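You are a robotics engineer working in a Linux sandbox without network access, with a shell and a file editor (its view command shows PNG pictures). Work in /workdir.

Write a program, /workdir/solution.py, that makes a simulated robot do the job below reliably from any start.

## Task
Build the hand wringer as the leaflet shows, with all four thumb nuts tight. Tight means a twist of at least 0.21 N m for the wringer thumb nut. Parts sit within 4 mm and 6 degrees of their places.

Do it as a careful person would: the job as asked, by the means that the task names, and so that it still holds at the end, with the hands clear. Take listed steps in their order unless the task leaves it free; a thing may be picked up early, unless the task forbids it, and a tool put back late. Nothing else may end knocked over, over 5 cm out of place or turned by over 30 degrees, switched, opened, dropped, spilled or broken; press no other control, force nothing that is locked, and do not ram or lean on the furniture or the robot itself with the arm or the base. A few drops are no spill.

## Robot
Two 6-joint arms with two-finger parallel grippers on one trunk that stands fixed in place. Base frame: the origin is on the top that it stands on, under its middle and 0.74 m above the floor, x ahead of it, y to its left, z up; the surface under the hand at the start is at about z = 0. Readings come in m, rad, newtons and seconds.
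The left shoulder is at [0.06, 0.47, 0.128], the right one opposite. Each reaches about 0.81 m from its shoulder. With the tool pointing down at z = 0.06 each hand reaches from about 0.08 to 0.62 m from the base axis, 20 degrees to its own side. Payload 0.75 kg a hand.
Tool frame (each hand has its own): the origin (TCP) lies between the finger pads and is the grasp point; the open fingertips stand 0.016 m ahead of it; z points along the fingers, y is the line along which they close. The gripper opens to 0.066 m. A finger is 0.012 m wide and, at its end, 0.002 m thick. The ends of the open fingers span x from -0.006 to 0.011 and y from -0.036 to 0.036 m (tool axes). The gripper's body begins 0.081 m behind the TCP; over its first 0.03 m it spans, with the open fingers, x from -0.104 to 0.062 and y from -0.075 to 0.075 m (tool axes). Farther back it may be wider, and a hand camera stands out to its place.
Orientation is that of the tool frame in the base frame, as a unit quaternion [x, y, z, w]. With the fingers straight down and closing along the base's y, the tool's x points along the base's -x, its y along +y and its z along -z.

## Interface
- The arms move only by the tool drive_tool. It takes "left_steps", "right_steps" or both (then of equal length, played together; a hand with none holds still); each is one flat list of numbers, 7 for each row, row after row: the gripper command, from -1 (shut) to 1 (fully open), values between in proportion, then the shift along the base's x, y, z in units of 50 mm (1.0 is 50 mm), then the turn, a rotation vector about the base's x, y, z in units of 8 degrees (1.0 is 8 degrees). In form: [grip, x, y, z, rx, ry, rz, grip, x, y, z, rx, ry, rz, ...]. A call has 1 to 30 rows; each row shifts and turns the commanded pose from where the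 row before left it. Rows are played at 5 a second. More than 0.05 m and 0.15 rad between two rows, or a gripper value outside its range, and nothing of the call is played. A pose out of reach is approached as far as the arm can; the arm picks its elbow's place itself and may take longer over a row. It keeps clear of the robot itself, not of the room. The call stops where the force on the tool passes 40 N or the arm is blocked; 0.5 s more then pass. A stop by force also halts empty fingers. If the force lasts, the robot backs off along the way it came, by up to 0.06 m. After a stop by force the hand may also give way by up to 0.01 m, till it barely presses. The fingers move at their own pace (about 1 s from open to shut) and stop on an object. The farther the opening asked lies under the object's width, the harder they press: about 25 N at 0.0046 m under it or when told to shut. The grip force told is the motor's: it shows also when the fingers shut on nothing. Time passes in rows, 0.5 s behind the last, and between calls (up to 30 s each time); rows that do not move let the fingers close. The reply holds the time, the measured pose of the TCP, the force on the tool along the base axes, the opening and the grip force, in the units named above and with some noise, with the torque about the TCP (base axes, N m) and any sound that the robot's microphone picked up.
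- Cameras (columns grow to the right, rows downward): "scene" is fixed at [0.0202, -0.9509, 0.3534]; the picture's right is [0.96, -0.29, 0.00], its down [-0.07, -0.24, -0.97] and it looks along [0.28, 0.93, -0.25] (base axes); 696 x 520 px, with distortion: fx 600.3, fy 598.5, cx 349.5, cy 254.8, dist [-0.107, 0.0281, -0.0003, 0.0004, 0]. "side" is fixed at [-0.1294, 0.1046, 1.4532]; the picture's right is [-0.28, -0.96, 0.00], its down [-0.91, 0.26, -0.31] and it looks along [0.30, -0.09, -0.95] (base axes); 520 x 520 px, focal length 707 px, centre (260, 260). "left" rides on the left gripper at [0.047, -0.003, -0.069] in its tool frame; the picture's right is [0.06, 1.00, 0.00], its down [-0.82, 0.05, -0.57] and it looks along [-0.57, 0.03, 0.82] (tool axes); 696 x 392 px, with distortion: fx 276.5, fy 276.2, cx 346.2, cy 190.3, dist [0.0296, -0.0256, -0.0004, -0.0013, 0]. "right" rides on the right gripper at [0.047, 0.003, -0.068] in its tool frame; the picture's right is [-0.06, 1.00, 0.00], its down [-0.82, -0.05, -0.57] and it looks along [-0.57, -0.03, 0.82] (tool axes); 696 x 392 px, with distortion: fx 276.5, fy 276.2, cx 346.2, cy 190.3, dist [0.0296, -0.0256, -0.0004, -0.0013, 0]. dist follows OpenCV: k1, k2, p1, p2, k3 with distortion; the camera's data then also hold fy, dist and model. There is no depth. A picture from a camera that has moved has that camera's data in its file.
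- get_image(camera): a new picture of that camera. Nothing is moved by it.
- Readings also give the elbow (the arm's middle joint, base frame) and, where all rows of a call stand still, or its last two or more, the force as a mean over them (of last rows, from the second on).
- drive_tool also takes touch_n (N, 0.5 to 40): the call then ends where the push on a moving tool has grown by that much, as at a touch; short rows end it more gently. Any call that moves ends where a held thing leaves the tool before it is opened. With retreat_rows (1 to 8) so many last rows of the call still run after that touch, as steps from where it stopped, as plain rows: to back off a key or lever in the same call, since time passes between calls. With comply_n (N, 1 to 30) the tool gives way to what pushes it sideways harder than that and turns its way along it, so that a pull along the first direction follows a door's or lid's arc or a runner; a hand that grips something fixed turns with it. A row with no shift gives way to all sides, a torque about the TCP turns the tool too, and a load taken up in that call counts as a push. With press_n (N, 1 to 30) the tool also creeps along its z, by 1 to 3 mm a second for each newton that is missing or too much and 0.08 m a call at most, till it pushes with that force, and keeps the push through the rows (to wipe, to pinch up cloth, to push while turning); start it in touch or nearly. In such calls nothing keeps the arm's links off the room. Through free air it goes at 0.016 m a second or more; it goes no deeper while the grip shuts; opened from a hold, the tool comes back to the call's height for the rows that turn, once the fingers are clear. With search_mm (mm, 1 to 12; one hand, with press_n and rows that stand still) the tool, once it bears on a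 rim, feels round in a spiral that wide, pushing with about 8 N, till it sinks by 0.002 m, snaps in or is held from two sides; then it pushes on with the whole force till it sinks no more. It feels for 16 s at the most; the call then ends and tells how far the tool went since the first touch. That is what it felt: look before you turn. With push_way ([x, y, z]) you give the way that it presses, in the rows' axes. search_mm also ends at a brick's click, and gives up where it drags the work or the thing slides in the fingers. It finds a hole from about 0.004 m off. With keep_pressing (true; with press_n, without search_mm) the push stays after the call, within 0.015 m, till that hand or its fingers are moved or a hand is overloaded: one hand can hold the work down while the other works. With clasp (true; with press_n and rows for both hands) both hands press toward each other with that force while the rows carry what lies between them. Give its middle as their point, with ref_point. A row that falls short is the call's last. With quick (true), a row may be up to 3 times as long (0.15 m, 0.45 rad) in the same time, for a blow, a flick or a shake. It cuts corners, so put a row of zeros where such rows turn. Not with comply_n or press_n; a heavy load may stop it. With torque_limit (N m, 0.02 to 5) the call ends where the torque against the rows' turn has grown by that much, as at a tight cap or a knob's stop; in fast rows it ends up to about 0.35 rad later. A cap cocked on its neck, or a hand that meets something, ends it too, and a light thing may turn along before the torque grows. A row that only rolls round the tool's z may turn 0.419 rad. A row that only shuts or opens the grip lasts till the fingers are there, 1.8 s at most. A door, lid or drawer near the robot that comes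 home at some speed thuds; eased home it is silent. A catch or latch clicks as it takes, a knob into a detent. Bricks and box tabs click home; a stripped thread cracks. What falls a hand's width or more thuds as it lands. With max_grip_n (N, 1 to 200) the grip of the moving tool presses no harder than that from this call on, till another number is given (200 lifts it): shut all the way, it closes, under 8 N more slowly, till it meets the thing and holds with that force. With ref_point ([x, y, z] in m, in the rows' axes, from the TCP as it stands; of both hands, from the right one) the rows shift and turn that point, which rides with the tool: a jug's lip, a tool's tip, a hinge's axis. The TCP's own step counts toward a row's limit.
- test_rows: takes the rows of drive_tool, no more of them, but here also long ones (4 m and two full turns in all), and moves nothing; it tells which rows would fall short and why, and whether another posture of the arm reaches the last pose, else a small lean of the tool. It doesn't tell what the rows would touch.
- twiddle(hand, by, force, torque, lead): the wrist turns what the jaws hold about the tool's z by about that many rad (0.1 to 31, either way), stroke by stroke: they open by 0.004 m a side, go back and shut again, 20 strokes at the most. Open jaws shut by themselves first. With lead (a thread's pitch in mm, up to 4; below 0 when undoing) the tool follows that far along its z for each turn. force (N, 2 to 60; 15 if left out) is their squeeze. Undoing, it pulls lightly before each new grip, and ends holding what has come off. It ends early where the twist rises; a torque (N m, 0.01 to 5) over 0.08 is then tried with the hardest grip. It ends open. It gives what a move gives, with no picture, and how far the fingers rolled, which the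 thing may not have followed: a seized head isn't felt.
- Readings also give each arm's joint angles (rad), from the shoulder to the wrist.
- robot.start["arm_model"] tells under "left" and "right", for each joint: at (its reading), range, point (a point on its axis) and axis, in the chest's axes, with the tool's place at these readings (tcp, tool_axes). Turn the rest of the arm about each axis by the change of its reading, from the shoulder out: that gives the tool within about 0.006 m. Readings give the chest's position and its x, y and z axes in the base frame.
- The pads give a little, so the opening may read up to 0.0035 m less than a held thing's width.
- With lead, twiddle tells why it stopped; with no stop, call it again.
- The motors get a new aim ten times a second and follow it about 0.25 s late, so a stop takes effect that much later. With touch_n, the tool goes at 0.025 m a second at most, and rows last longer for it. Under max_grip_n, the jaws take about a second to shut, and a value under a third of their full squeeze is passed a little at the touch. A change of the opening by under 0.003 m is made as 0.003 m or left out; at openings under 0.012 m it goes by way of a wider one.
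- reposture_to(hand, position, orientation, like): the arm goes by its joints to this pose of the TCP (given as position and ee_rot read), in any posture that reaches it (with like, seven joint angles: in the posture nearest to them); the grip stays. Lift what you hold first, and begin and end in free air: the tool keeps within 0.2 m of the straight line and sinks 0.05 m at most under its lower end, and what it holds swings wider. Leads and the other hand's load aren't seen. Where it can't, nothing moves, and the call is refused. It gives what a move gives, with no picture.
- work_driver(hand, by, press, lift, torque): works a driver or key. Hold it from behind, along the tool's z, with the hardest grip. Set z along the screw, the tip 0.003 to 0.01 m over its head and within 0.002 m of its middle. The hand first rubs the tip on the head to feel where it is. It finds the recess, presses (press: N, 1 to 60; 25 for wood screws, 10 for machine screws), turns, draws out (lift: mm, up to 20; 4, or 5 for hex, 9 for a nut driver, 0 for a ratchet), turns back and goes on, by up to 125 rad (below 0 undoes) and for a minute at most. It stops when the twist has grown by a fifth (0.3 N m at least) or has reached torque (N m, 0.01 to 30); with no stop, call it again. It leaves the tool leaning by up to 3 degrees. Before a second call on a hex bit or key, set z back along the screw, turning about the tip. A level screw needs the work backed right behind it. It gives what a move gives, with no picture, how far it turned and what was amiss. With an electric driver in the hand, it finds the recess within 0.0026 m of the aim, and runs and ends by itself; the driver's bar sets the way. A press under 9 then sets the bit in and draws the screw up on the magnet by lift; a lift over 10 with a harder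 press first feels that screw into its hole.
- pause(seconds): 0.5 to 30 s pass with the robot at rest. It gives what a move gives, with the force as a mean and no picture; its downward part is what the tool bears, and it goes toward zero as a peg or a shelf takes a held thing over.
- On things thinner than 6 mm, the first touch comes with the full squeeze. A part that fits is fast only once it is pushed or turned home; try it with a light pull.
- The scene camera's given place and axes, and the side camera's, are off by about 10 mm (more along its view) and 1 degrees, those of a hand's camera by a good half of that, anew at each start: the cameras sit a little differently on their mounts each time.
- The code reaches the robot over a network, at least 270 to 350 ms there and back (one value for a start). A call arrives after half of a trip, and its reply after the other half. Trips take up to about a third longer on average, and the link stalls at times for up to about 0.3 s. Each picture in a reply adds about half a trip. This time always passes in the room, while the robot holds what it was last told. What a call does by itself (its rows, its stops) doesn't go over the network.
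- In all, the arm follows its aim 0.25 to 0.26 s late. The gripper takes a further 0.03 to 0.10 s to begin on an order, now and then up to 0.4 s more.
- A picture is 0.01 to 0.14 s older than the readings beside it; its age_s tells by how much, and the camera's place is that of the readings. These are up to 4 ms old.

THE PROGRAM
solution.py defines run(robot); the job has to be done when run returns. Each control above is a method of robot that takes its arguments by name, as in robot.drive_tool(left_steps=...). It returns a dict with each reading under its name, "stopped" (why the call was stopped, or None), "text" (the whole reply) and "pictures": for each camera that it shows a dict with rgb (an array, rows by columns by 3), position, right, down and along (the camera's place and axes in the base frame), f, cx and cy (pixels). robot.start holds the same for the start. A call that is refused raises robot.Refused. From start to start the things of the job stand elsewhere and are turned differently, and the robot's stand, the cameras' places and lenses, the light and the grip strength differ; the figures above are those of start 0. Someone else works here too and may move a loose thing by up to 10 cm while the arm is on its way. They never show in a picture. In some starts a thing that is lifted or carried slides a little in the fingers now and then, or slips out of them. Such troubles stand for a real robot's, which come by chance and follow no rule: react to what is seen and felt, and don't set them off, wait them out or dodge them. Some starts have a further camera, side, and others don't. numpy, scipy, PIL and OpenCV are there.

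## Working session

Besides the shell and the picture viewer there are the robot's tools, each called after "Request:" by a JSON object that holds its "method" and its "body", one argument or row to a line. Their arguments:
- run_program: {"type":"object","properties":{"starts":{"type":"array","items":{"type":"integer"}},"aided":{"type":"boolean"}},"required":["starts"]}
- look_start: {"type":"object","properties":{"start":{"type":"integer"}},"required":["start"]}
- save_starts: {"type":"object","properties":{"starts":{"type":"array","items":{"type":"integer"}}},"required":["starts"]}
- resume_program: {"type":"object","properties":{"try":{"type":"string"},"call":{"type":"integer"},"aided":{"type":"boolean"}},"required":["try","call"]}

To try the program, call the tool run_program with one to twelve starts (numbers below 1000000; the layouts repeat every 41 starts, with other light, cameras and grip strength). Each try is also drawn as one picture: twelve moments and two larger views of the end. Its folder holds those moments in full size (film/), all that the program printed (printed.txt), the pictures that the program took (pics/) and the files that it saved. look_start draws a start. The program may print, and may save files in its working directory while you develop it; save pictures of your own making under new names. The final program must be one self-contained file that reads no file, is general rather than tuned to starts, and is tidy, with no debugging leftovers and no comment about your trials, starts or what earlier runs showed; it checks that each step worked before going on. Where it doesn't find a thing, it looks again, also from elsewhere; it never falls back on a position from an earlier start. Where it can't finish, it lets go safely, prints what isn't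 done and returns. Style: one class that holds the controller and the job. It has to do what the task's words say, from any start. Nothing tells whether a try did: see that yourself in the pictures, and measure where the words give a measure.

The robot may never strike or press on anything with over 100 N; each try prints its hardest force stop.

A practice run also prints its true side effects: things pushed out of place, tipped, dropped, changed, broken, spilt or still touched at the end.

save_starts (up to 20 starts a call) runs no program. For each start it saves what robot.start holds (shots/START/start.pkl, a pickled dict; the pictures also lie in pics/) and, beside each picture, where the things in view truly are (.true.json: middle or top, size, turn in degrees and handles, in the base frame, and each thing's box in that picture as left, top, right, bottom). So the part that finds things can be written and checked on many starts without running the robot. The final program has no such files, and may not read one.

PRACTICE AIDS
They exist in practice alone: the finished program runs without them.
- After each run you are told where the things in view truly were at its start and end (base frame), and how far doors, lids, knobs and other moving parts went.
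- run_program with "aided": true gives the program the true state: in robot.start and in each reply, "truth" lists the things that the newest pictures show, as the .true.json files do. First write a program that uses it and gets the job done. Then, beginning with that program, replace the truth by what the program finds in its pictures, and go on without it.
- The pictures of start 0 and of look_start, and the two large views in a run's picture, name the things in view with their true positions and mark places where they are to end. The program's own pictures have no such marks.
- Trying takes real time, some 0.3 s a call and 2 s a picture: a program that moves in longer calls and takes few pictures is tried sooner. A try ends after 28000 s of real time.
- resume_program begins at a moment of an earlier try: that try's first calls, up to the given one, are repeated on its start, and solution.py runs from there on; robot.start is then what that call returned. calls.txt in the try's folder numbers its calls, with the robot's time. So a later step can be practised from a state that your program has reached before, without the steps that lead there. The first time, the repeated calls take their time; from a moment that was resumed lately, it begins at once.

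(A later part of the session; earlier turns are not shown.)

Request:
{"method": "run_program", "body": {
  "starts": [0,1,3,5,6,8,10,13,14,20,23,25],
  "aided": true
}}

```text
start 0: the program ran to its end; ended at 424 s after 187 calls; force stops 0; side effects: none; picture: runs/022_start0/film.png
truly, at the start (base frame, m): drip pan middle [0.216, 0.039, 0.018], turned -96.0 degrees; drive roller middle [0.327, 0.277, 0.05], turned -90.0 degrees; pressure roller middle [0.247, 0.29, 0.05], turned -90.0 degrees; tall bearing block middle [0.417, -0.246, 0.029], turned 103.0 degrees; short bearing block middle [0.234, -0.159, 0.019], turned 29.0 degrees; tall bearing block middle [0.407, -0.161, 0.029], turned -85.0 degrees; short bearing block middle [0.518, -0.366, 0.018], turned 108.0 degrees; wringer yoke middle [0.529, 0.318, 0.018], turned -2.0 degrees; rubber buffer middle [0.362, -0.373, 0.019], turned -178.0 degrees; rubber buffer middle [0.502, -0.183, 0.019], turned 0.0 degrees; rubber buffer middle [0.302, -0.207, 0.019], turned -171.0 degrees; rubber buffer middle [0.264, -0.424, 0.019], turned -24.0 degrees; wringer thumb nut middle [0.19, -0.235, 0.017], turned 61.0 degrees; wringer thumb nut middle [0.191, -0.332, 0.017], turned 12.0 degrees; wringer thumb nut middle [0.228, -0.086, 0.017], turned 82.0 degrees; wringer thumb nut middle [0.427, -0.427, 0.017], turned 118.0 degrees
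truly, at the end (base frame, m): drip pan middle [0.216, 0.039, 0.018], turned -97.0 degrees; drive roller middle [0.327, 0.277, 0.05], turned -90.0 degrees; pressure roller middle [0.247, 0.29, 0.05], turned -90.0 degrees; tall bearing block middle [0.417, -0.246, 0.029], turned 103.0 degrees; short bearing block middle [0.234, -0.159, 0.019], turned 29.0 degrees; tall bearing block middle [0.407, -0.161, 0.029], turned -85.0 degrees; short bearing block middle [0.518, -0.366, 0.018], turned 108.0 degrees; wringer yoke middle [0.529, 0.318, 0.018], turned -2.0 degrees; rubber buffer middle [0.366, -0.371, 0.019], turned -176.0 degrees; rubber buffer middle [0.502, -0.183, 0.019], turned 0.0 degrees; rubber buffer middle [0.3, -0.208, 0.019], turned 179.0 degrees; rubber buffer middle [0.264, -0.424, 0.019], turned -24.0 degrees; wringer thumb nut middle [0.19, -0.235, 0.017], turned 61.0 degrees; wringer thumb nut middle [0.191, -0.332, 0.017], turned 12.0 degrees; wringer thumb nut middle [0.228, -0.086, 0.017], turned 82.0 degrees; wringer thumb nut middle [0.427, -0.427, 0.017], turned 118.0 degrees

start 1: the program ran to its end; ended at 477 s after 219 calls; force stops 0; side effects: none; picture: runs/022_start1/film.png
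truly, at the start (base frame, m): drip pan middle [0.179, -0.005, 0.017], turned -38.0 degrees; drive roller middle [0.327, 0.277, 0.05], turned -90.0 degrees; pressure roller middle [0.247, 0.29, 0.05], turned -90.0 degrees; tall bearing block middle [0.532, -0.335, 0.027], turned 132.0 degrees; short bearing block middle [0.267, -0.209, 0.019], turned 60.0 degrees; tall bearing block middle [0.445, -0.339, 0.029], turned 29.0 degrees; short bearing block middle [0.339, -0.435, 0.018], turned 38.0 degrees; wringer yoke middle [0.493, 0.354, 0.019], turned 37.0 degrees; rubber buffer middle [0.402, -0.407, 0.019], turned -81.0 degrees; rubber buffer middle [0.3, -0.305, 0.019], turned 15.0 degrees; rubber buffer middle [0.454, -0.15, 0.019], turned -3.0 degrees; rubber buffer middle [0.431, -0.196, 0.019], turned -29.0 degrees; wringer thumb nut middle [0.2, -0.318, 0.017], turned 158.0 degrees; wringer thumb nut middle [0.213, -0.149, 0.017], turned -121.0 degrees; wringer thumb nut middle [0.367, -0.178, 0.017], turned -177.0 degrees; wringer thumb nut middle [0.466, -0.44, 0.009], turned 113.0 degrees
truly, at the end (base frame, m): drip pan middle [0.179, -0.005, 0.017], turned -38.0 degrees; drive roller middle [0.327, 0.277, 0.05], turned -90.0 degrees; pressure roller middle [0.247, 0.29, 0.05], turned -90.0 degrees; tall bearing block middle [0.532, -0.335, 0.027], turned 132.0 degrees; short bearing block middle [0.267, -0.209, 0.019], turned 60.0 degrees; tall bearing block middle [0.445, -0.339, 0.029], turned 29.0 degrees; short bearing block middle [0.339, -0.435, 0.018], turned 38.0 degrees; wringer yoke middle [0.493, 0.354, 0.019], turned 37.0 degrees; rubber buffer middle [0.391, -0.412, 0.019], turned -113.0 degrees; rubber buffer middle [0.3, -0.305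, 0.019], turned 15.0 degrees; rubber buffer middle [0.454, -0.15, 0.019], turned -3.0 degrees; rubber buffer middle [0.431, -0.196, 0.019], turned -29.0 degrees; wringer thumb nut middle [0.2, -0.318, 0.017], turned 158.0 degrees; wringer thumb nut middle [0.213, -0.149, 0.017], turned -121.0 degrees; wringer thumb nut middle [0.367, -0.178, 0.017], turned -177.0 degrees; wringer thumb nut middle [0.466, -0.44, 0.009], turned 113.0 degrees

start 3: the program ran to its end; ended at 499 s after 236 calls; force stops 0; side effects: none; picture: runs/022_start3/film.png
truly, at the start (base frame, m): drip pan middle [0.229, 0.029, 0.018], turned -169.0 degrees; drive roller middle [0.327, 0.277, 0.05], turned -90.0 degrees; pressure roller middle [0.247, 0.29, 0.05], turned -90.0 degrees; tall bearing block middle [0.468, -0.171, 0.029], turned 148.0 degrees; short bearing block middle [0.257, -0.126, 0.019], turned 72.0 degrees; tall bearing block middle [0.422, -0.444, 0.027], turned 157.0 degrees; short bearing block middle [0.414, -0.329, 0.019], turned 74.0 degrees; wringer yoke middle [0.469, 0.377, 0.019], turned -114.0 degrees; rubber buffer middle [0.455, -0.277, 0.019], turned -31.0 degrees; rubber buffer middle [0.345, -0.381, 0.019], turned -95.0 degrees; rubber buffer middle [0.387, -0.155, 0.019], turned 121.0 degrees; rubber buffer middle [0.19, -0.176, 0.019], turned 152.0 degrees; wringer thumb nut middle [0.18, -0.115, 0.012], turned 44.0 degrees; wringer thumb nut middle [0.222, -0.236, 0.017], turned 82.0 degrees; wringer thumb nut middle [0.517, -0.248, 0.017], turned -107.0 degrees; wringer thumb nut middle [0.265, -0.255, 0.017], turned -179.0 degrees
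truly, at the end (base frame, m): drip pan middle [0.229, 0.029, 0.018], turned -169.0 degrees; drive roller middle [0.327, 0.277, 0.05], turned -90.0 degrees; pressure roller middle [0.247, 0.29, 0.05], turned -90.0 degrees; tall bearing block middle [0.468, -0.171, 0.029], turned 148.0 degrees; short bearing block middle [0.257, -0.126, 0.019], turned 72.0 degrees; tall bearing block middle [0.422, -0.444, 0.027], turned 157.0 degrees; short bearing block middle [0.414, -0.329, 0.019], turned 74.0 degrees; wringer yoke middle [0.469, 0.377, 0.019], turned -114.0 degrees; rubber buffer middle [0.455, -0.277, 0.019], turned -31.0 degrees; rubber buffer middle [0.343, -0.384, 0.019], turned -87.0 degrees; rubber buffer middle [0.387, -0.155, 0.019], turned 121.0 degrees; rubber buffer middle [0.174, -0.182, 0.008], turned 90.0 degrees; wringer thumb nut middle [0.179, -0.115, 0.012], turned 44.0 degrees; wringer thumb nut middle [0.222, -0.236, 0.017], turned 82.0 degrees; wringer thumb nut middle [0.517, -0.248, 0.017], turned -107.0 degrees; wringer thumb nut middle [0.265, -0.255, 0.017], turned -179.0 degrees

start 5: the program ran to its end; ended at 450 s after 192 calls; force stops 0; side effects: none; picture: runs/022_start5/film.png
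truly, at the start (base frame, m): drip pan middle [0.184, 0.011, 0.017], turned 118.0 degrees; drive roller middle [0.327, 0.277, 0.05], turned -90.0 degrees; pressure roller middle [0.247, 0.29, 0.05], turned -90.0 degrees; tall bearing block middle [0.412, -0.209, 0.029], turned -32.0 degrees; short bearing block middle [0.198, -0.212, 0.019], turned 178.0 degrees; tall bearing block middle [0.394, -0.421, 0.029], turned 80.0 degrees; short bearing block middle [0.522, -0.37, 0.018], turned -102.0 degrees; wringer yoke middle [0.496, 0.359, 0.019], turned 28.0 degrees; rubber buffer middle [0.335, -0.065, 0.019], turned -90.0 degrees; rubber buffer middle [0.218, -0.36, 0.019], turned -25.0 degrees; rubber buffer middle [0.371, -0.293, 0.019], turned 76.0 degrees; rubber buffer middle [0.246, -0.125, 0.019], turned 104.0 degrees; wringer thumb nut middle [0.423, -0.317, 0.017], turned -38.0 degrees; wringer thumb nut middle [0.266, -0.331, 0.017], turned -139.0 degrees; wringer thumb nut middle [0.352, -0.178, 0.017], turned 80.0 degrees; wringer thumb nut middle [0.482, -0.272, 0.017], turned 129.0 degrees
truly, at the end (base frame, m): drip pan middle [0.184, 0.011, 0.017], turned 118.0 degrees; drive roller middle [0.327, 0.277, 0.05], turned -90.0 degrees; pressure roller middle [0.247, 0.29, 0.05], turned -90.0 degrees; tall bearing block middle [0.412, -0.209, 0.029], turned -32.0 degrees; short bearing block middle [0.198, -0.212, 0.019], turned 178.0 degrees; tall bearing block middle [0.394, -0.421, 0.029], turned 80.0 degrees; short bearing block middle [0.522, -0.37, 0.018], turned -102.0 degrees; wringer yoke middle [0.496, 0.359, 0.019], turned 28.0 degrees; rubber buffer middle [0.273, -0.14, 0.019], turned -80.0 degrees; rubber buffer middle [0.215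, -0.362, 0.019], turned -40.0 degrees; rubber buffer middle [0.371, -0.293, 0.019], turned 76.0 degrees; rubber buffer middle [0.243, -0.127, 0.019], turned 84.0 degrees; wringer thumb nut middle [0.423, -0.317, 0.017], turned -38.0 degrees; wringer thumb nut middle [0.266, -0.331, 0.017], turned -139.0 degrees; wringer thumb nut middle [0.352, -0.178, 0.017], turned 80.0 degrees; wringer thumb nut middle [0.482, -0.272, 0.017], turned 129.0 degrees

start 6: the program ran to its end; ended at 491 s after 248 calls; force stops 0; side effects: none; picture: runs/022_start6/film.png
truly, at the start (base frame, m): drip pan middle [0.229, -0.058, 0.018], turned 112.0 degrees; drive roller middle [0.327, 0.277, 0.05], turned -90.0 degrees; pressure roller middle [0.247, 0.29, 0.05], turned -90.0 degrees; tall bearing block middle [0.385, -0.23, 0.029], turned 12.0 degrees; short bearing block middle [0.377, -0.438, 0.017], turned 58.0 degrees; tall bearing block middle [0.489, -0.428, 0.029], turned -147.0 degrees; short bearing block middle [0.512, -0.359, 0.019], turned -97.0 degrees; wringer yoke middle [0.501, 0.362, 0.019], turned -102.0 degrees; rubber buffer middle [0.335, -0.364, 0.019], turned -102.0 degrees; rubber buffer middle [0.373, -0.156, 0.019], turned 121.0 degrees; rubber buffer middle [0.309, -0.288, 0.019], turned 158.0 degrees; rubber buffer middle [0.239, -0.408, 0.019], turned -62.0 degrees; wringer thumb nut middle [0.467, -0.262, 0.017], turned 148.0 degrees; wringer thumb nut middle [0.192, -0.234, 0.017], turned 169.0 degrees; wringer thumb nut middle [0.2, -0.315, 0.017], turned -54.0 degrees; wringer thumb nut middle [0.267, -0.323, 0.017], turned -167.0 degrees
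truly, at the end (base frame, m): drip pan middle [0.229, -0.058, 0.018], turned 112.0 degrees; drive roller middle [0.327, 0.277, 0.05], turned -90.0 degrees; pressure roller middle [0.247, 0.29, 0.05], turned -90.0 degrees; tall bearing block middle [0.385, -0.23, 0.029], turned 12.0 degrees; short bearing block middle [0.377, -0.438, 0.017], turned 58.0 degrees; tall bearing block middle [0.489, -0.428, 0.029], turned -147.0 degrees; short bearing block middle [0.512, -0.359, 0.019], turned -97.0 degrees; wringer yoke middle [0.501, 0.362, 0.019], turned -102.0 degrees; rubber buffer middle [0.335, -0.364, 0.019], turned -102.0 degrees; rubber buffer middle [0.373, -0.156, 0.019], turned 121.0 degrees; rubber buffer middle [0.309, -0.288, 0.019], turned 158.0 degrees; rubber buffer middle [0.241, -0.405, 0.019], turned -53.0 degrees; wringer thumb nut middle [0.467, -0.262, 0.017], turned 148.0 degrees; wringer thumb nut middle [0.192, -0.234, 0.017], turned 169.0 degrees; wringer thumb nut middle [0.2, -0.315, 0.017], turned -54.0 degrees; wringer thumb nut middle [0.267, -0.323, 0.017], turned -167.0 degrees

start 8: the program ran to its end; ended at 504 s after 223 calls; force stops 0; side effects: none; picture: runs/022_start8/film.png
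truly, at the start (base frame, m): drip pan middle [0.227, 0.001, 0.018], turned 40.0 degrees; drive roller middle [0.327, 0.277, 0.05], turned -90.0 degrees; pressure roller middle [0.247, 0.29, 0.05], turned -90.0 degrees; tall bearing block middle [0.423, -0.231, 0.029], turned -14.0 degrees; short bearing block middle [0.334, -0.38, 0.019], turned 162.0 degrees; tall bearing block middle [0.509, -0.292, 0.029], turned 90.0 degrees; short bearing block middle [0.438, -0.365, 0.019], turned -90.0 degrees; wringer yoke middle [0.48, 0.349, 0.019], turned -73.0 degrees; rubber buffer middle [0.511, -0.386, 0.019], turned -167.0 degrees; rubber buffer middle [0.297, -0.214, 0.019], turned -70.0 degrees; rubber buffer middle [0.289, -0.143, 0.019], turned 131.0 degrees; rubber buffer middle [0.383, -0.319, 0.019], turned -21.0 degrees; wringer thumb nut middle [0.489, -0.243, 0.017], turned 103.0 degrees; wringer thumb nut middle [0.462, -0.405, 0.017], turned 163.0 degrees; wringer thumb nut middle [0.351, -0.209, 0.017], turned -94.0 degrees; wringer thumb nut middle [0.227, -0.374, 0.017], turned 83.0 degrees
truly, at the end (base frame, m): drip pan middle [0.227, 0.001, 0.018], turned 40.0 degrees; drive roller middle [0.327, 0.277, 0.05], turned -90.0 degrees; pressure roller middle [0.247, 0.29, 0.05], turned -90.0 degrees; tall bearing block middle [0.423, -0.231, 0.029], turned -14.0 degrees; short bearing block middle [0.334, -0.38, 0.019], turned 162.0 degrees; tall bearing block middle [0.509, -0.292, 0.029], turned 90.0 degrees; short bearing block middle [0.438, -0.365, 0.019], turned -90.0 degrees; wringer yoke middle [0.48, 0.349, 0.019], turned -73.0 degrees; rubber buffer middle [0.511, -0.386, 0.019], turned -167.0 degrees; rubber buffer middle [0.297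, -0.214, 0.019], turned -70.0 degrees; rubber buffer middle [0.291, -0.138, 0.019], turned 114.0 degrees; rubber buffer middle [0.383, -0.319, 0.019], turned -21.0 degrees; wringer thumb nut middle [0.489, -0.243, 0.017], turned 103.0 degrees; wringer thumb nut middle [0.462, -0.405, 0.017], turned 163.0 degrees; wringer thumb nut middle [0.351, -0.209, 0.017], turned -94.0 degrees; wringer thumb nut middle [0.227, -0.374, 0.017], turned 83.0 degrees

start 10: the program ran to its end; ended at 471 s after 244 calls; force stops 0; side effects: none; picture: runs/022_start10/film.png
truly, at the start (base frame, m): drip pan middle [0.212, -0.061, 0.018], turned -172.0 degrees; drive roller middle [0.327, 0.277, 0.05], turned -90.0 degrees; pressure roller middle [0.247, 0.29, 0.05], turned -90.0 degrees; tall bearing block middle [0.398, -0.182, 0.029], turned 97.0 degrees; short bearing block middle [0.438, -0.255, 0.019], turned -90.0 degrees; tall bearing block middle [0.532, -0.343, 0.027], turned 112.0 degrees; short bearing block middle [0.474, -0.402, 0.019], turned -109.0 degrees; wringer yoke middle [0.435, 0.362, 0.019], turned 92.0 degrees; rubber buffer middle [0.276, -0.147, 0.019], turned 155.0 degrees; rubber buffer middle [0.213, -0.385, 0.019], turned -103.0 degrees; rubber buffer middle [0.401, -0.35, 0.019], turned -170.0 degrees; rubber buffer middle [0.318, -0.326, 0.019], turned 134.0 degrees; wringer thumb nut middle [0.305, -0.411, 0.017], turned -109.0 degrees; wringer thumb nut middle [0.379, -0.42, 0.017], turned 38.0 degrees; wringer thumb nut middle [0.311, -0.277, 0.017], turned 154.0 degrees; wringer thumb nut middle [0.363, -0.23, 0.017], turned -112.0 degrees
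truly, at the end (base frame, m): drip pan middle [0.212, -0.061, 0.018], turned -172.0 degrees; drive roller middle [0.327, 0.277, 0.05], turned -90.0 degrees; pressure roller middle [0.247, 0.29, 0.05], turned -90.0 degrees; tall bearing block middle [0.398, -0.182, 0.029], turned 97.0 degrees; short bearing block middle [0.438, -0.255, 0.019], turned -90.0 degrees; tall bearing block middle [0.532, -0.343, 0.027], turned 112.0 degrees; short bearing block middle [0.474, -0.402, 0.019], turned -109.0 degrees; wringer yoke middle [0.435, 0.362, 0.019], turned 92.0 degrees; rubber buffer middle [0.275, -0.146, 0.019], turned 164.0 degrees; rubber buffer middle [0.213, -0.385, 0.019], turned -103.0 degrees; rubber buffer middle [0.4, -0.349, 0.019], turned 172.0 degrees; rubber buffer middle [0.318, -0.326, 0.019], turned 134.0 degrees; wringer thumb nut middle [0.305, -0.411, 0.017], turned -109.0 degrees; wringer thumb nut middle [0.379, -0.42, 0.017], turned 38.0 degrees; wringer thumb nut middle [0.311, -0.277, 0.017], turned 154.0 degrees; wringer thumb nut middle [0.363, -0.23, 0.017], turned -112.0 degrees

start 13: the program ran to its end; ended at 307 s after 129 calls; force stops 0; side effects: none; picture: runs/022_start13/film.png
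truly, at the start (base frame, m): drip pan middle [0.216, 0.051, 0.018], turned -177.0 degrees; drive roller middle [0.327, 0.277, 0.05], turned -90.0 degrees; pressure roller middle [0.247, 0.29, 0.05], turned -90.0 degrees; tall bearing block middle [0.196, -0.172, 0.029], turned 46.0 degrees; short bearing block middle [0.445, -0.437, 0.018], turned 19.0 degrees; tall bearing block middle [0.46, -0.292, 0.029], turned 88.0 degrees; short bearing block middle [0.384, -0.358, 0.019], turned -10.0 degrees; wringer yoke middle [0.448, 0.28, 0.019], turned -90.0 degrees; rubber buffer middle [0.296, -0.44, 0.01], turned 33.0 degrees; rubber buffer middle [0.269, -0.114, 0.019], turned -14.0 degrees; rubber buffer middle [0.323, -0.133, 0.019], turned 162.0 degrees; rubber buffer middle [0.296, -0.061, 0.019], turned -115.0 degrees; wringer thumb nut middle [0.219, -0.438, 0.012], turned 46.0 degrees; wringer thumb nut middle [0.2, -0.083, 0.017], turned 31.0 degrees; wringer thumb nut middle [0.526, -0.359, 0.012], turned -94.0 degrees; wringer thumb nut middle [0.172, -0.346, 0.014], turned 91.0 degrees
truly, at the end (base frame, m): drip pan middle [0.216, 0.051, 0.018], turned -177.0 degrees; drive roller middle [0.327, 0.277, 0.05], turned -90.0 degrees; pressure roller middle [0.247, 0.29, 0.05], turned -90.0 degrees; tall bearing block middle [0.196, -0.172, 0.029], turned 46.0 degrees; short bearing block middle [0.445, -0.437, 0.018], turned 19.0 degrees; tall bearing block middle [0.46, -0.292, 0.029], turned 88.0 degrees; short bearing block middle [0.384, -0.358, 0.019], turned -10.0 degrees; wringer yoke middle [0.448, 0.28, 0.019], turned -90.0 degrees; rubber buffer middle [0.296, -0.44, 0.01], turned 33.0 degrees; rubber buffer middle [0.269, -0.114,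 0.019], turned -14.0 degrees; rubber buffer middle [0.323, -0.133, 0.019], turned 162.0 degrees; rubber buffer middle [0.294, -0.064, 0.019], turned -111.0 degrees; wringer thumb nut middle [0.219, -0.438, 0.012], turned 46.0 degrees; wringer thumb nut middle [0.2, -0.083, 0.017], turned 31.0 degrees; wringer thumb nut middle [0.526, -0.359, 0.012], turned -94.0 degrees; wringer thumb nut middle [0.172, -0.346, 0.014], turned 91.0 degrees

start 14: the program ran to its end; ended at 457 s after 217 calls; force stops 0; side effects: none; picture: runs/022_start14/film.png
truly, at the start (base frame, m): drip pan middle [0.276, 0.005, 0.018], turned -79.0 degrees; drive roller middle [0.327, 0.277, 0.05], turned -90.0 degrees; pressure roller middle [0.247, 0.29, 0.05], turned -90.0 degrees; tall bearing block middle [0.442, -0.18, 0.029], turned 37.0 degrees; short bearing block middle [0.259, -0.201, 0.019], turned 147.0 degrees; tall bearing block middle [0.278, -0.414, 0.029], turned -176.0 degrees; short bearing block middle [0.354, -0.221, 0.019], turned 104.0 degrees; wringer yoke middle [0.448, 0.28, 0.019], turned -90.0 degrees; rubber buffer middle [0.189, 0.02, 0.019], turned -46.0 degrees; rubber buffer middle [0.193, -0.086, 0.019], turned 26.0 degrees; rubber buffer middle [0.369, -0.163, 0.019], turned 170.0 degrees; rubber buffer middle [0.514, -0.385, 0.019], turned -8.0 degrees; wringer thumb nut middle [0.18, -0.14, 0.012], turned -78.0 degrees; wringer thumb nut middle [0.191, -0.191, 0.017], turned -165.0 degrees; wringer thumb nut middle [0.283, -0.329, 0.017], turned 87.0 degrees; wringer thumb nut middle [0.218, -0.429, 0.017], turned -48.0 degrees
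truly, at the end (base frame, m): drip pan middle [0.276, 0.005, 0.018], turned -79.0 degrees; drive roller middle [0.327, 0.277, 0.05], turned -90.0 degrees; pressure roller middle [0.247, 0.29, 0.05], turned -90.0 degrees; tall bearing block middle [0.442, -0.18, 0.029], turned 37.0 degrees; short bearing block middle [0.259, -0.201, 0.019], turned 147.0 degrees; tall bearing block middle [0.278, -0.414, 0.029], turned -176.0 degrees; short bearing block middle [0.354, -0.221, 0.019], turned 104.0 degrees; wringer yoke middle [0.448, 0.28, 0.019], turned -90.0 degrees; rubber buffer middle [0.194, 0.021, 0.019], turned -57.0 degrees; rubber buffer middle [0.195, -0.092, 0.019], turned 65.0 degrees; rubber buffer middle [0.369, -0.163, 0.019], turned 170.0 degrees; rubber buffer middle [0.514, -0.385, 0.019], turned -8.0 degrees; wringer thumb nut middle [0.18, -0.14, 0.012], turned -78.0 degrees; wringer thumb nut middle [0.191, -0.191, 0.017], turned -165.0 degrees; wringer thumb nut middle [0.283, -0.329, 0.017], turned 87.0 degrees; wringer thumb nut middle [0.218, -0.429, 0.017], turned -48.0 degrees

start 20: the program ran to its end; ended at 446 s after 231 calls; force stops 0; side effects: none; picture: runs/022_start20/film.png
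truly, at the start (base frame, m): drip pan middle [0.225, 0.048, 0.018], turned 85.0 degrees; drive roller middle [0.327, 0.277, 0.05], turned -90.0 degrees; pressure roller middle [0.247, 0.29, 0.05], turned -90.0 degrees; tall bearing block middle [0.494, -0.267, 0.029], turned 148.0 degrees; short bearing block middle [0.393, -0.298, 0.019], turned -100.0 degrees; tall bearing block middle [0.317, -0.139, 0.029], turned 3.0 degrees; short bearing block middle [0.48, -0.377, 0.019], turned 50.0 degrees; wringer yoke middle [0.484, 0.37, 0.019], turned -111.0 degrees; rubber buffer middle [0.311, 0.118, 0.019], turned -51.0 degrees; rubber buffer middle [0.208, -0.143, 0.019], turned -94.0 degrees; rubber buffer middle [0.372, -0.422, 0.019], turned 126.0 degrees; rubber buffer middle [0.227, -0.355, 0.019], turned -150.0 degrees; wringer thumb nut middle [0.328, -0.409, 0.017], turned -156.0 degrees; wringer thumb nut middle [0.22, -0.42, 0.017], turned 113.0 degrees; wringer thumb nut middle [0.383, -0.232, 0.017], turned 103.0 degrees; wringer thumb nut middle [0.208, -0.191, 0.017], turned 64.0 degrees
truly, at the end (base frame, m): drip pan middle [0.225, 0.048, 0.018], turned 85.0 degrees; drive roller middle [0.327, 0.277, 0.05], turned -90.0 degrees; pressure roller middle [0.247, 0.29, 0.05], turned -90.0 degrees; tall bearing block middle [0.494, -0.267, 0.029], turned 148.0 degrees; short bearing block middle [0.393, -0.298, 0.019], turned -100.0 degrees; tall bearing block middle [0.317, -0.139, 0.029], turned 3.0 degrees; short bearing block middle [0.48, -0.377, 0.019], turned 50.0 degrees; wringer yoke middle [0.484, 0.37, 0.019], turned -111.0 degrees; rubber buffer middle [0.312, 0.117, 0.019], turned -51.0 degrees; rubber buffer middle [0.207, -0.143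, 0.019], turned -93.0 degrees; rubber buffer middle [0.372, -0.422, 0.019], turned 126.0 degrees; rubber buffer middle [0.226, -0.355, 0.019], turned -151.0 degrees; wringer thumb nut middle [0.328, -0.409, 0.017], turned -156.0 degrees; wringer thumb nut middle [0.22, -0.42, 0.017], turned 113.0 degrees; wringer thumb nut middle [0.383, -0.232, 0.017], turned 103.0 degrees; wringer thumb nut middle [0.208, -0.191, 0.017], turned 64.0 degrees

start 23: the program ran to its end; ended at 390 s after 179 calls; force stops 0; side effects: none; picture: runs/022_start23/film.png
truly, at the start (base frame, m): drip pan middle [0.21, 0.046, 0.018], turned 147.0 degrees; drive roller middle [0.327, 0.277, 0.05], turned -90.0 degrees; pressure roller middle [0.247, 0.29, 0.05], turned -90.0 degrees; tall bearing block middle [0.292, -0.414, 0.029], turned -101.0 degrees; short bearing block middle [0.414, -0.261, 0.019], turned -177.0 degrees; tall bearing block middle [0.493, -0.316, 0.029], turned -114.0 degrees; short bearing block middle [0.453, -0.412, 0.019], turned 97.0 degrees; wringer yoke middle [0.443, 0.323, 0.019], turned 79.0 degrees; rubber buffer middle [0.316, -0.098, 0.019], turned 160.0 degrees; rubber buffer middle [0.414, -0.19, 0.019], turned -110.0 degrees; rubber buffer middle [0.275, -0.157, 0.019], turned 151.0 degrees; rubber buffer middle [0.37, -0.296, 0.019], turned 91.0 degrees; wringer thumb nut middle [0.326, -0.225, 0.017], turned 121.0 degrees; wringer thumb nut middle [0.32, -0.28, 0.017], turned -85.0 degrees; wringer thumb nut middle [0.196, -0.204, 0.017], turned -151.0 degrees; wringer thumb nut middle [0.358, -0.152, 0.017], turned 48.0 degrees
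truly, at the end (base frame, m): drip pan middle [0.21, 0.046, 0.018], turned 147.0 degrees; drive roller middle [0.327, 0.277, 0.05], turned -90.0 degrees; pressure roller middle [0.247, 0.29, 0.05], turned -90.0 degrees; tall bearing block middle [0.292, -0.414, 0.029], turned -101.0 degrees; short bearing block middle [0.414, -0.261, 0.019], turned -177.0 degrees; tall bearing block middle [0.493, -0.316, 0.029], turned -114.0 degrees; short bearing block middle [0.453, -0.412, 0.019], turned 97.0 degrees; wringer yoke middle [0.443, 0.323, 0.019], turned 79.0 degrees; rubber buffer middle [0.395, 0.098, 0.075], turned 164.0 degrees; rubber buffer middle [0.414, -0.19, 0.019], turned -110.0 degrees; rubber buffer middle [0.272, -0.157, 0.019], turned 166.0 degrees; rubber buffer middle [0.37, -0.296, 0.019], turned 91.0 degrees; wringer thumb nut middle [0.326, -0.225, 0.017], turned 121.0 degrees; wringer thumb nut middle [0.32, -0.28, 0.017], turned -85.0 degrees; wringer thumb nut middle [0.196, -0.204, 0.017], turned -151.0 degrees; wringer thumb nut middle [0.358, -0.152, 0.017], turned 48.0 degrees

start 25: the program ran to its end; ended at 501 s after 240 calls; force stops 0; side effects: none; picture: runs/022_start25/film.png
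truly, at the start (base frame, m): drip pan middle [0.189, 0.018, 0.018], turned -115.0 degrees; drive roller middle [0.327, 0.227, 0.05], turned -90.0 degrees; pressure roller middle [0.247, 0.24, 0.05], turned -90.0 degrees; tall bearing block middle [0.177, -0.324, 0.027], turned 41.0 degrees; short bearing block middle [0.185, -0.214, 0.019], turned -38.0 degrees; tall bearing block middle [0.475, -0.508, 0.01], turned -170.0 degrees; short bearing block middle [0.402, -0.398, 0.019], turned 93.0 degrees; wringer yoke middle [0.498, 0.25, 0.019], turned -174.0 degrees; rubber buffer middle [0.192, -0.466, 0.019], turned 165.0 degrees; rubber buffer middle [0.333, -0.105, 0.019], turned 69.0 degrees; rubber buffer middle [0.267, -0.276, 0.019], turned 6.0 degrees; rubber buffer middle [0.167, -0.152, 0.008], turned 95.0 degrees; wringer thumb nut middle [0.296, 0.031, 0.017], turned -143.0 degrees; wringer thumb nut middle [0.337, -0.476, 0.017], turned -138.0 degrees; wringer thumb nut middle [0.512, -0.376, 0.017], turned -108.0 degrees; wringer thumb nut middle [0.248, -0.449, 0.017], turned -120.0 degrees
truly, at the end (base frame, m): drip pan middle [0.189, 0.018, 0.018], turned -115.0 degrees; drive roller middle [0.327, 0.227, 0.05], turned -90.0 degrees; pressure roller middle [0.247, 0.24, 0.05], turned -90.0 degrees; tall bearing block middle [0.176, -0.324, 0.027], turned 41.0 degrees; short bearing block middle [0.185, -0.214, 0.018], turned -38.0 degrees; tall bearing block middle [0.475, -0.508, 0.01], turned -170.0 degrees; short bearing block middle [0.402, -0.398, 0.019], turned 93.0 degrees; wringer yoke middle [0.498, 0.25, 0.019], turned -174.0 degrees; rubber buffer middle [0.192, -0.466, 0.019], turned 165.0 degrees; rubber buffer middle [0.321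, -0.096, 0.017], turned 50.0 degrees; rubber buffer middle [0.268, -0.278, 0.019], turned 27.0 degrees; rubber buffer middle [0.167, -0.152, 0.008], turned 95.0 degrees; wringer thumb nut middle [0.296, 0.031, 0.017], turned -143.0 degrees; wringer thumb nut middle [0.337, -0.476, 0.017], turned -138.0 degrees; wringer thumb nut middle [0.512, -0.376, 0.017], turned -108.0 degrees; wringer thumb nut middle [0.248, -0.449, 0.017], turned -120.0 degrees
```

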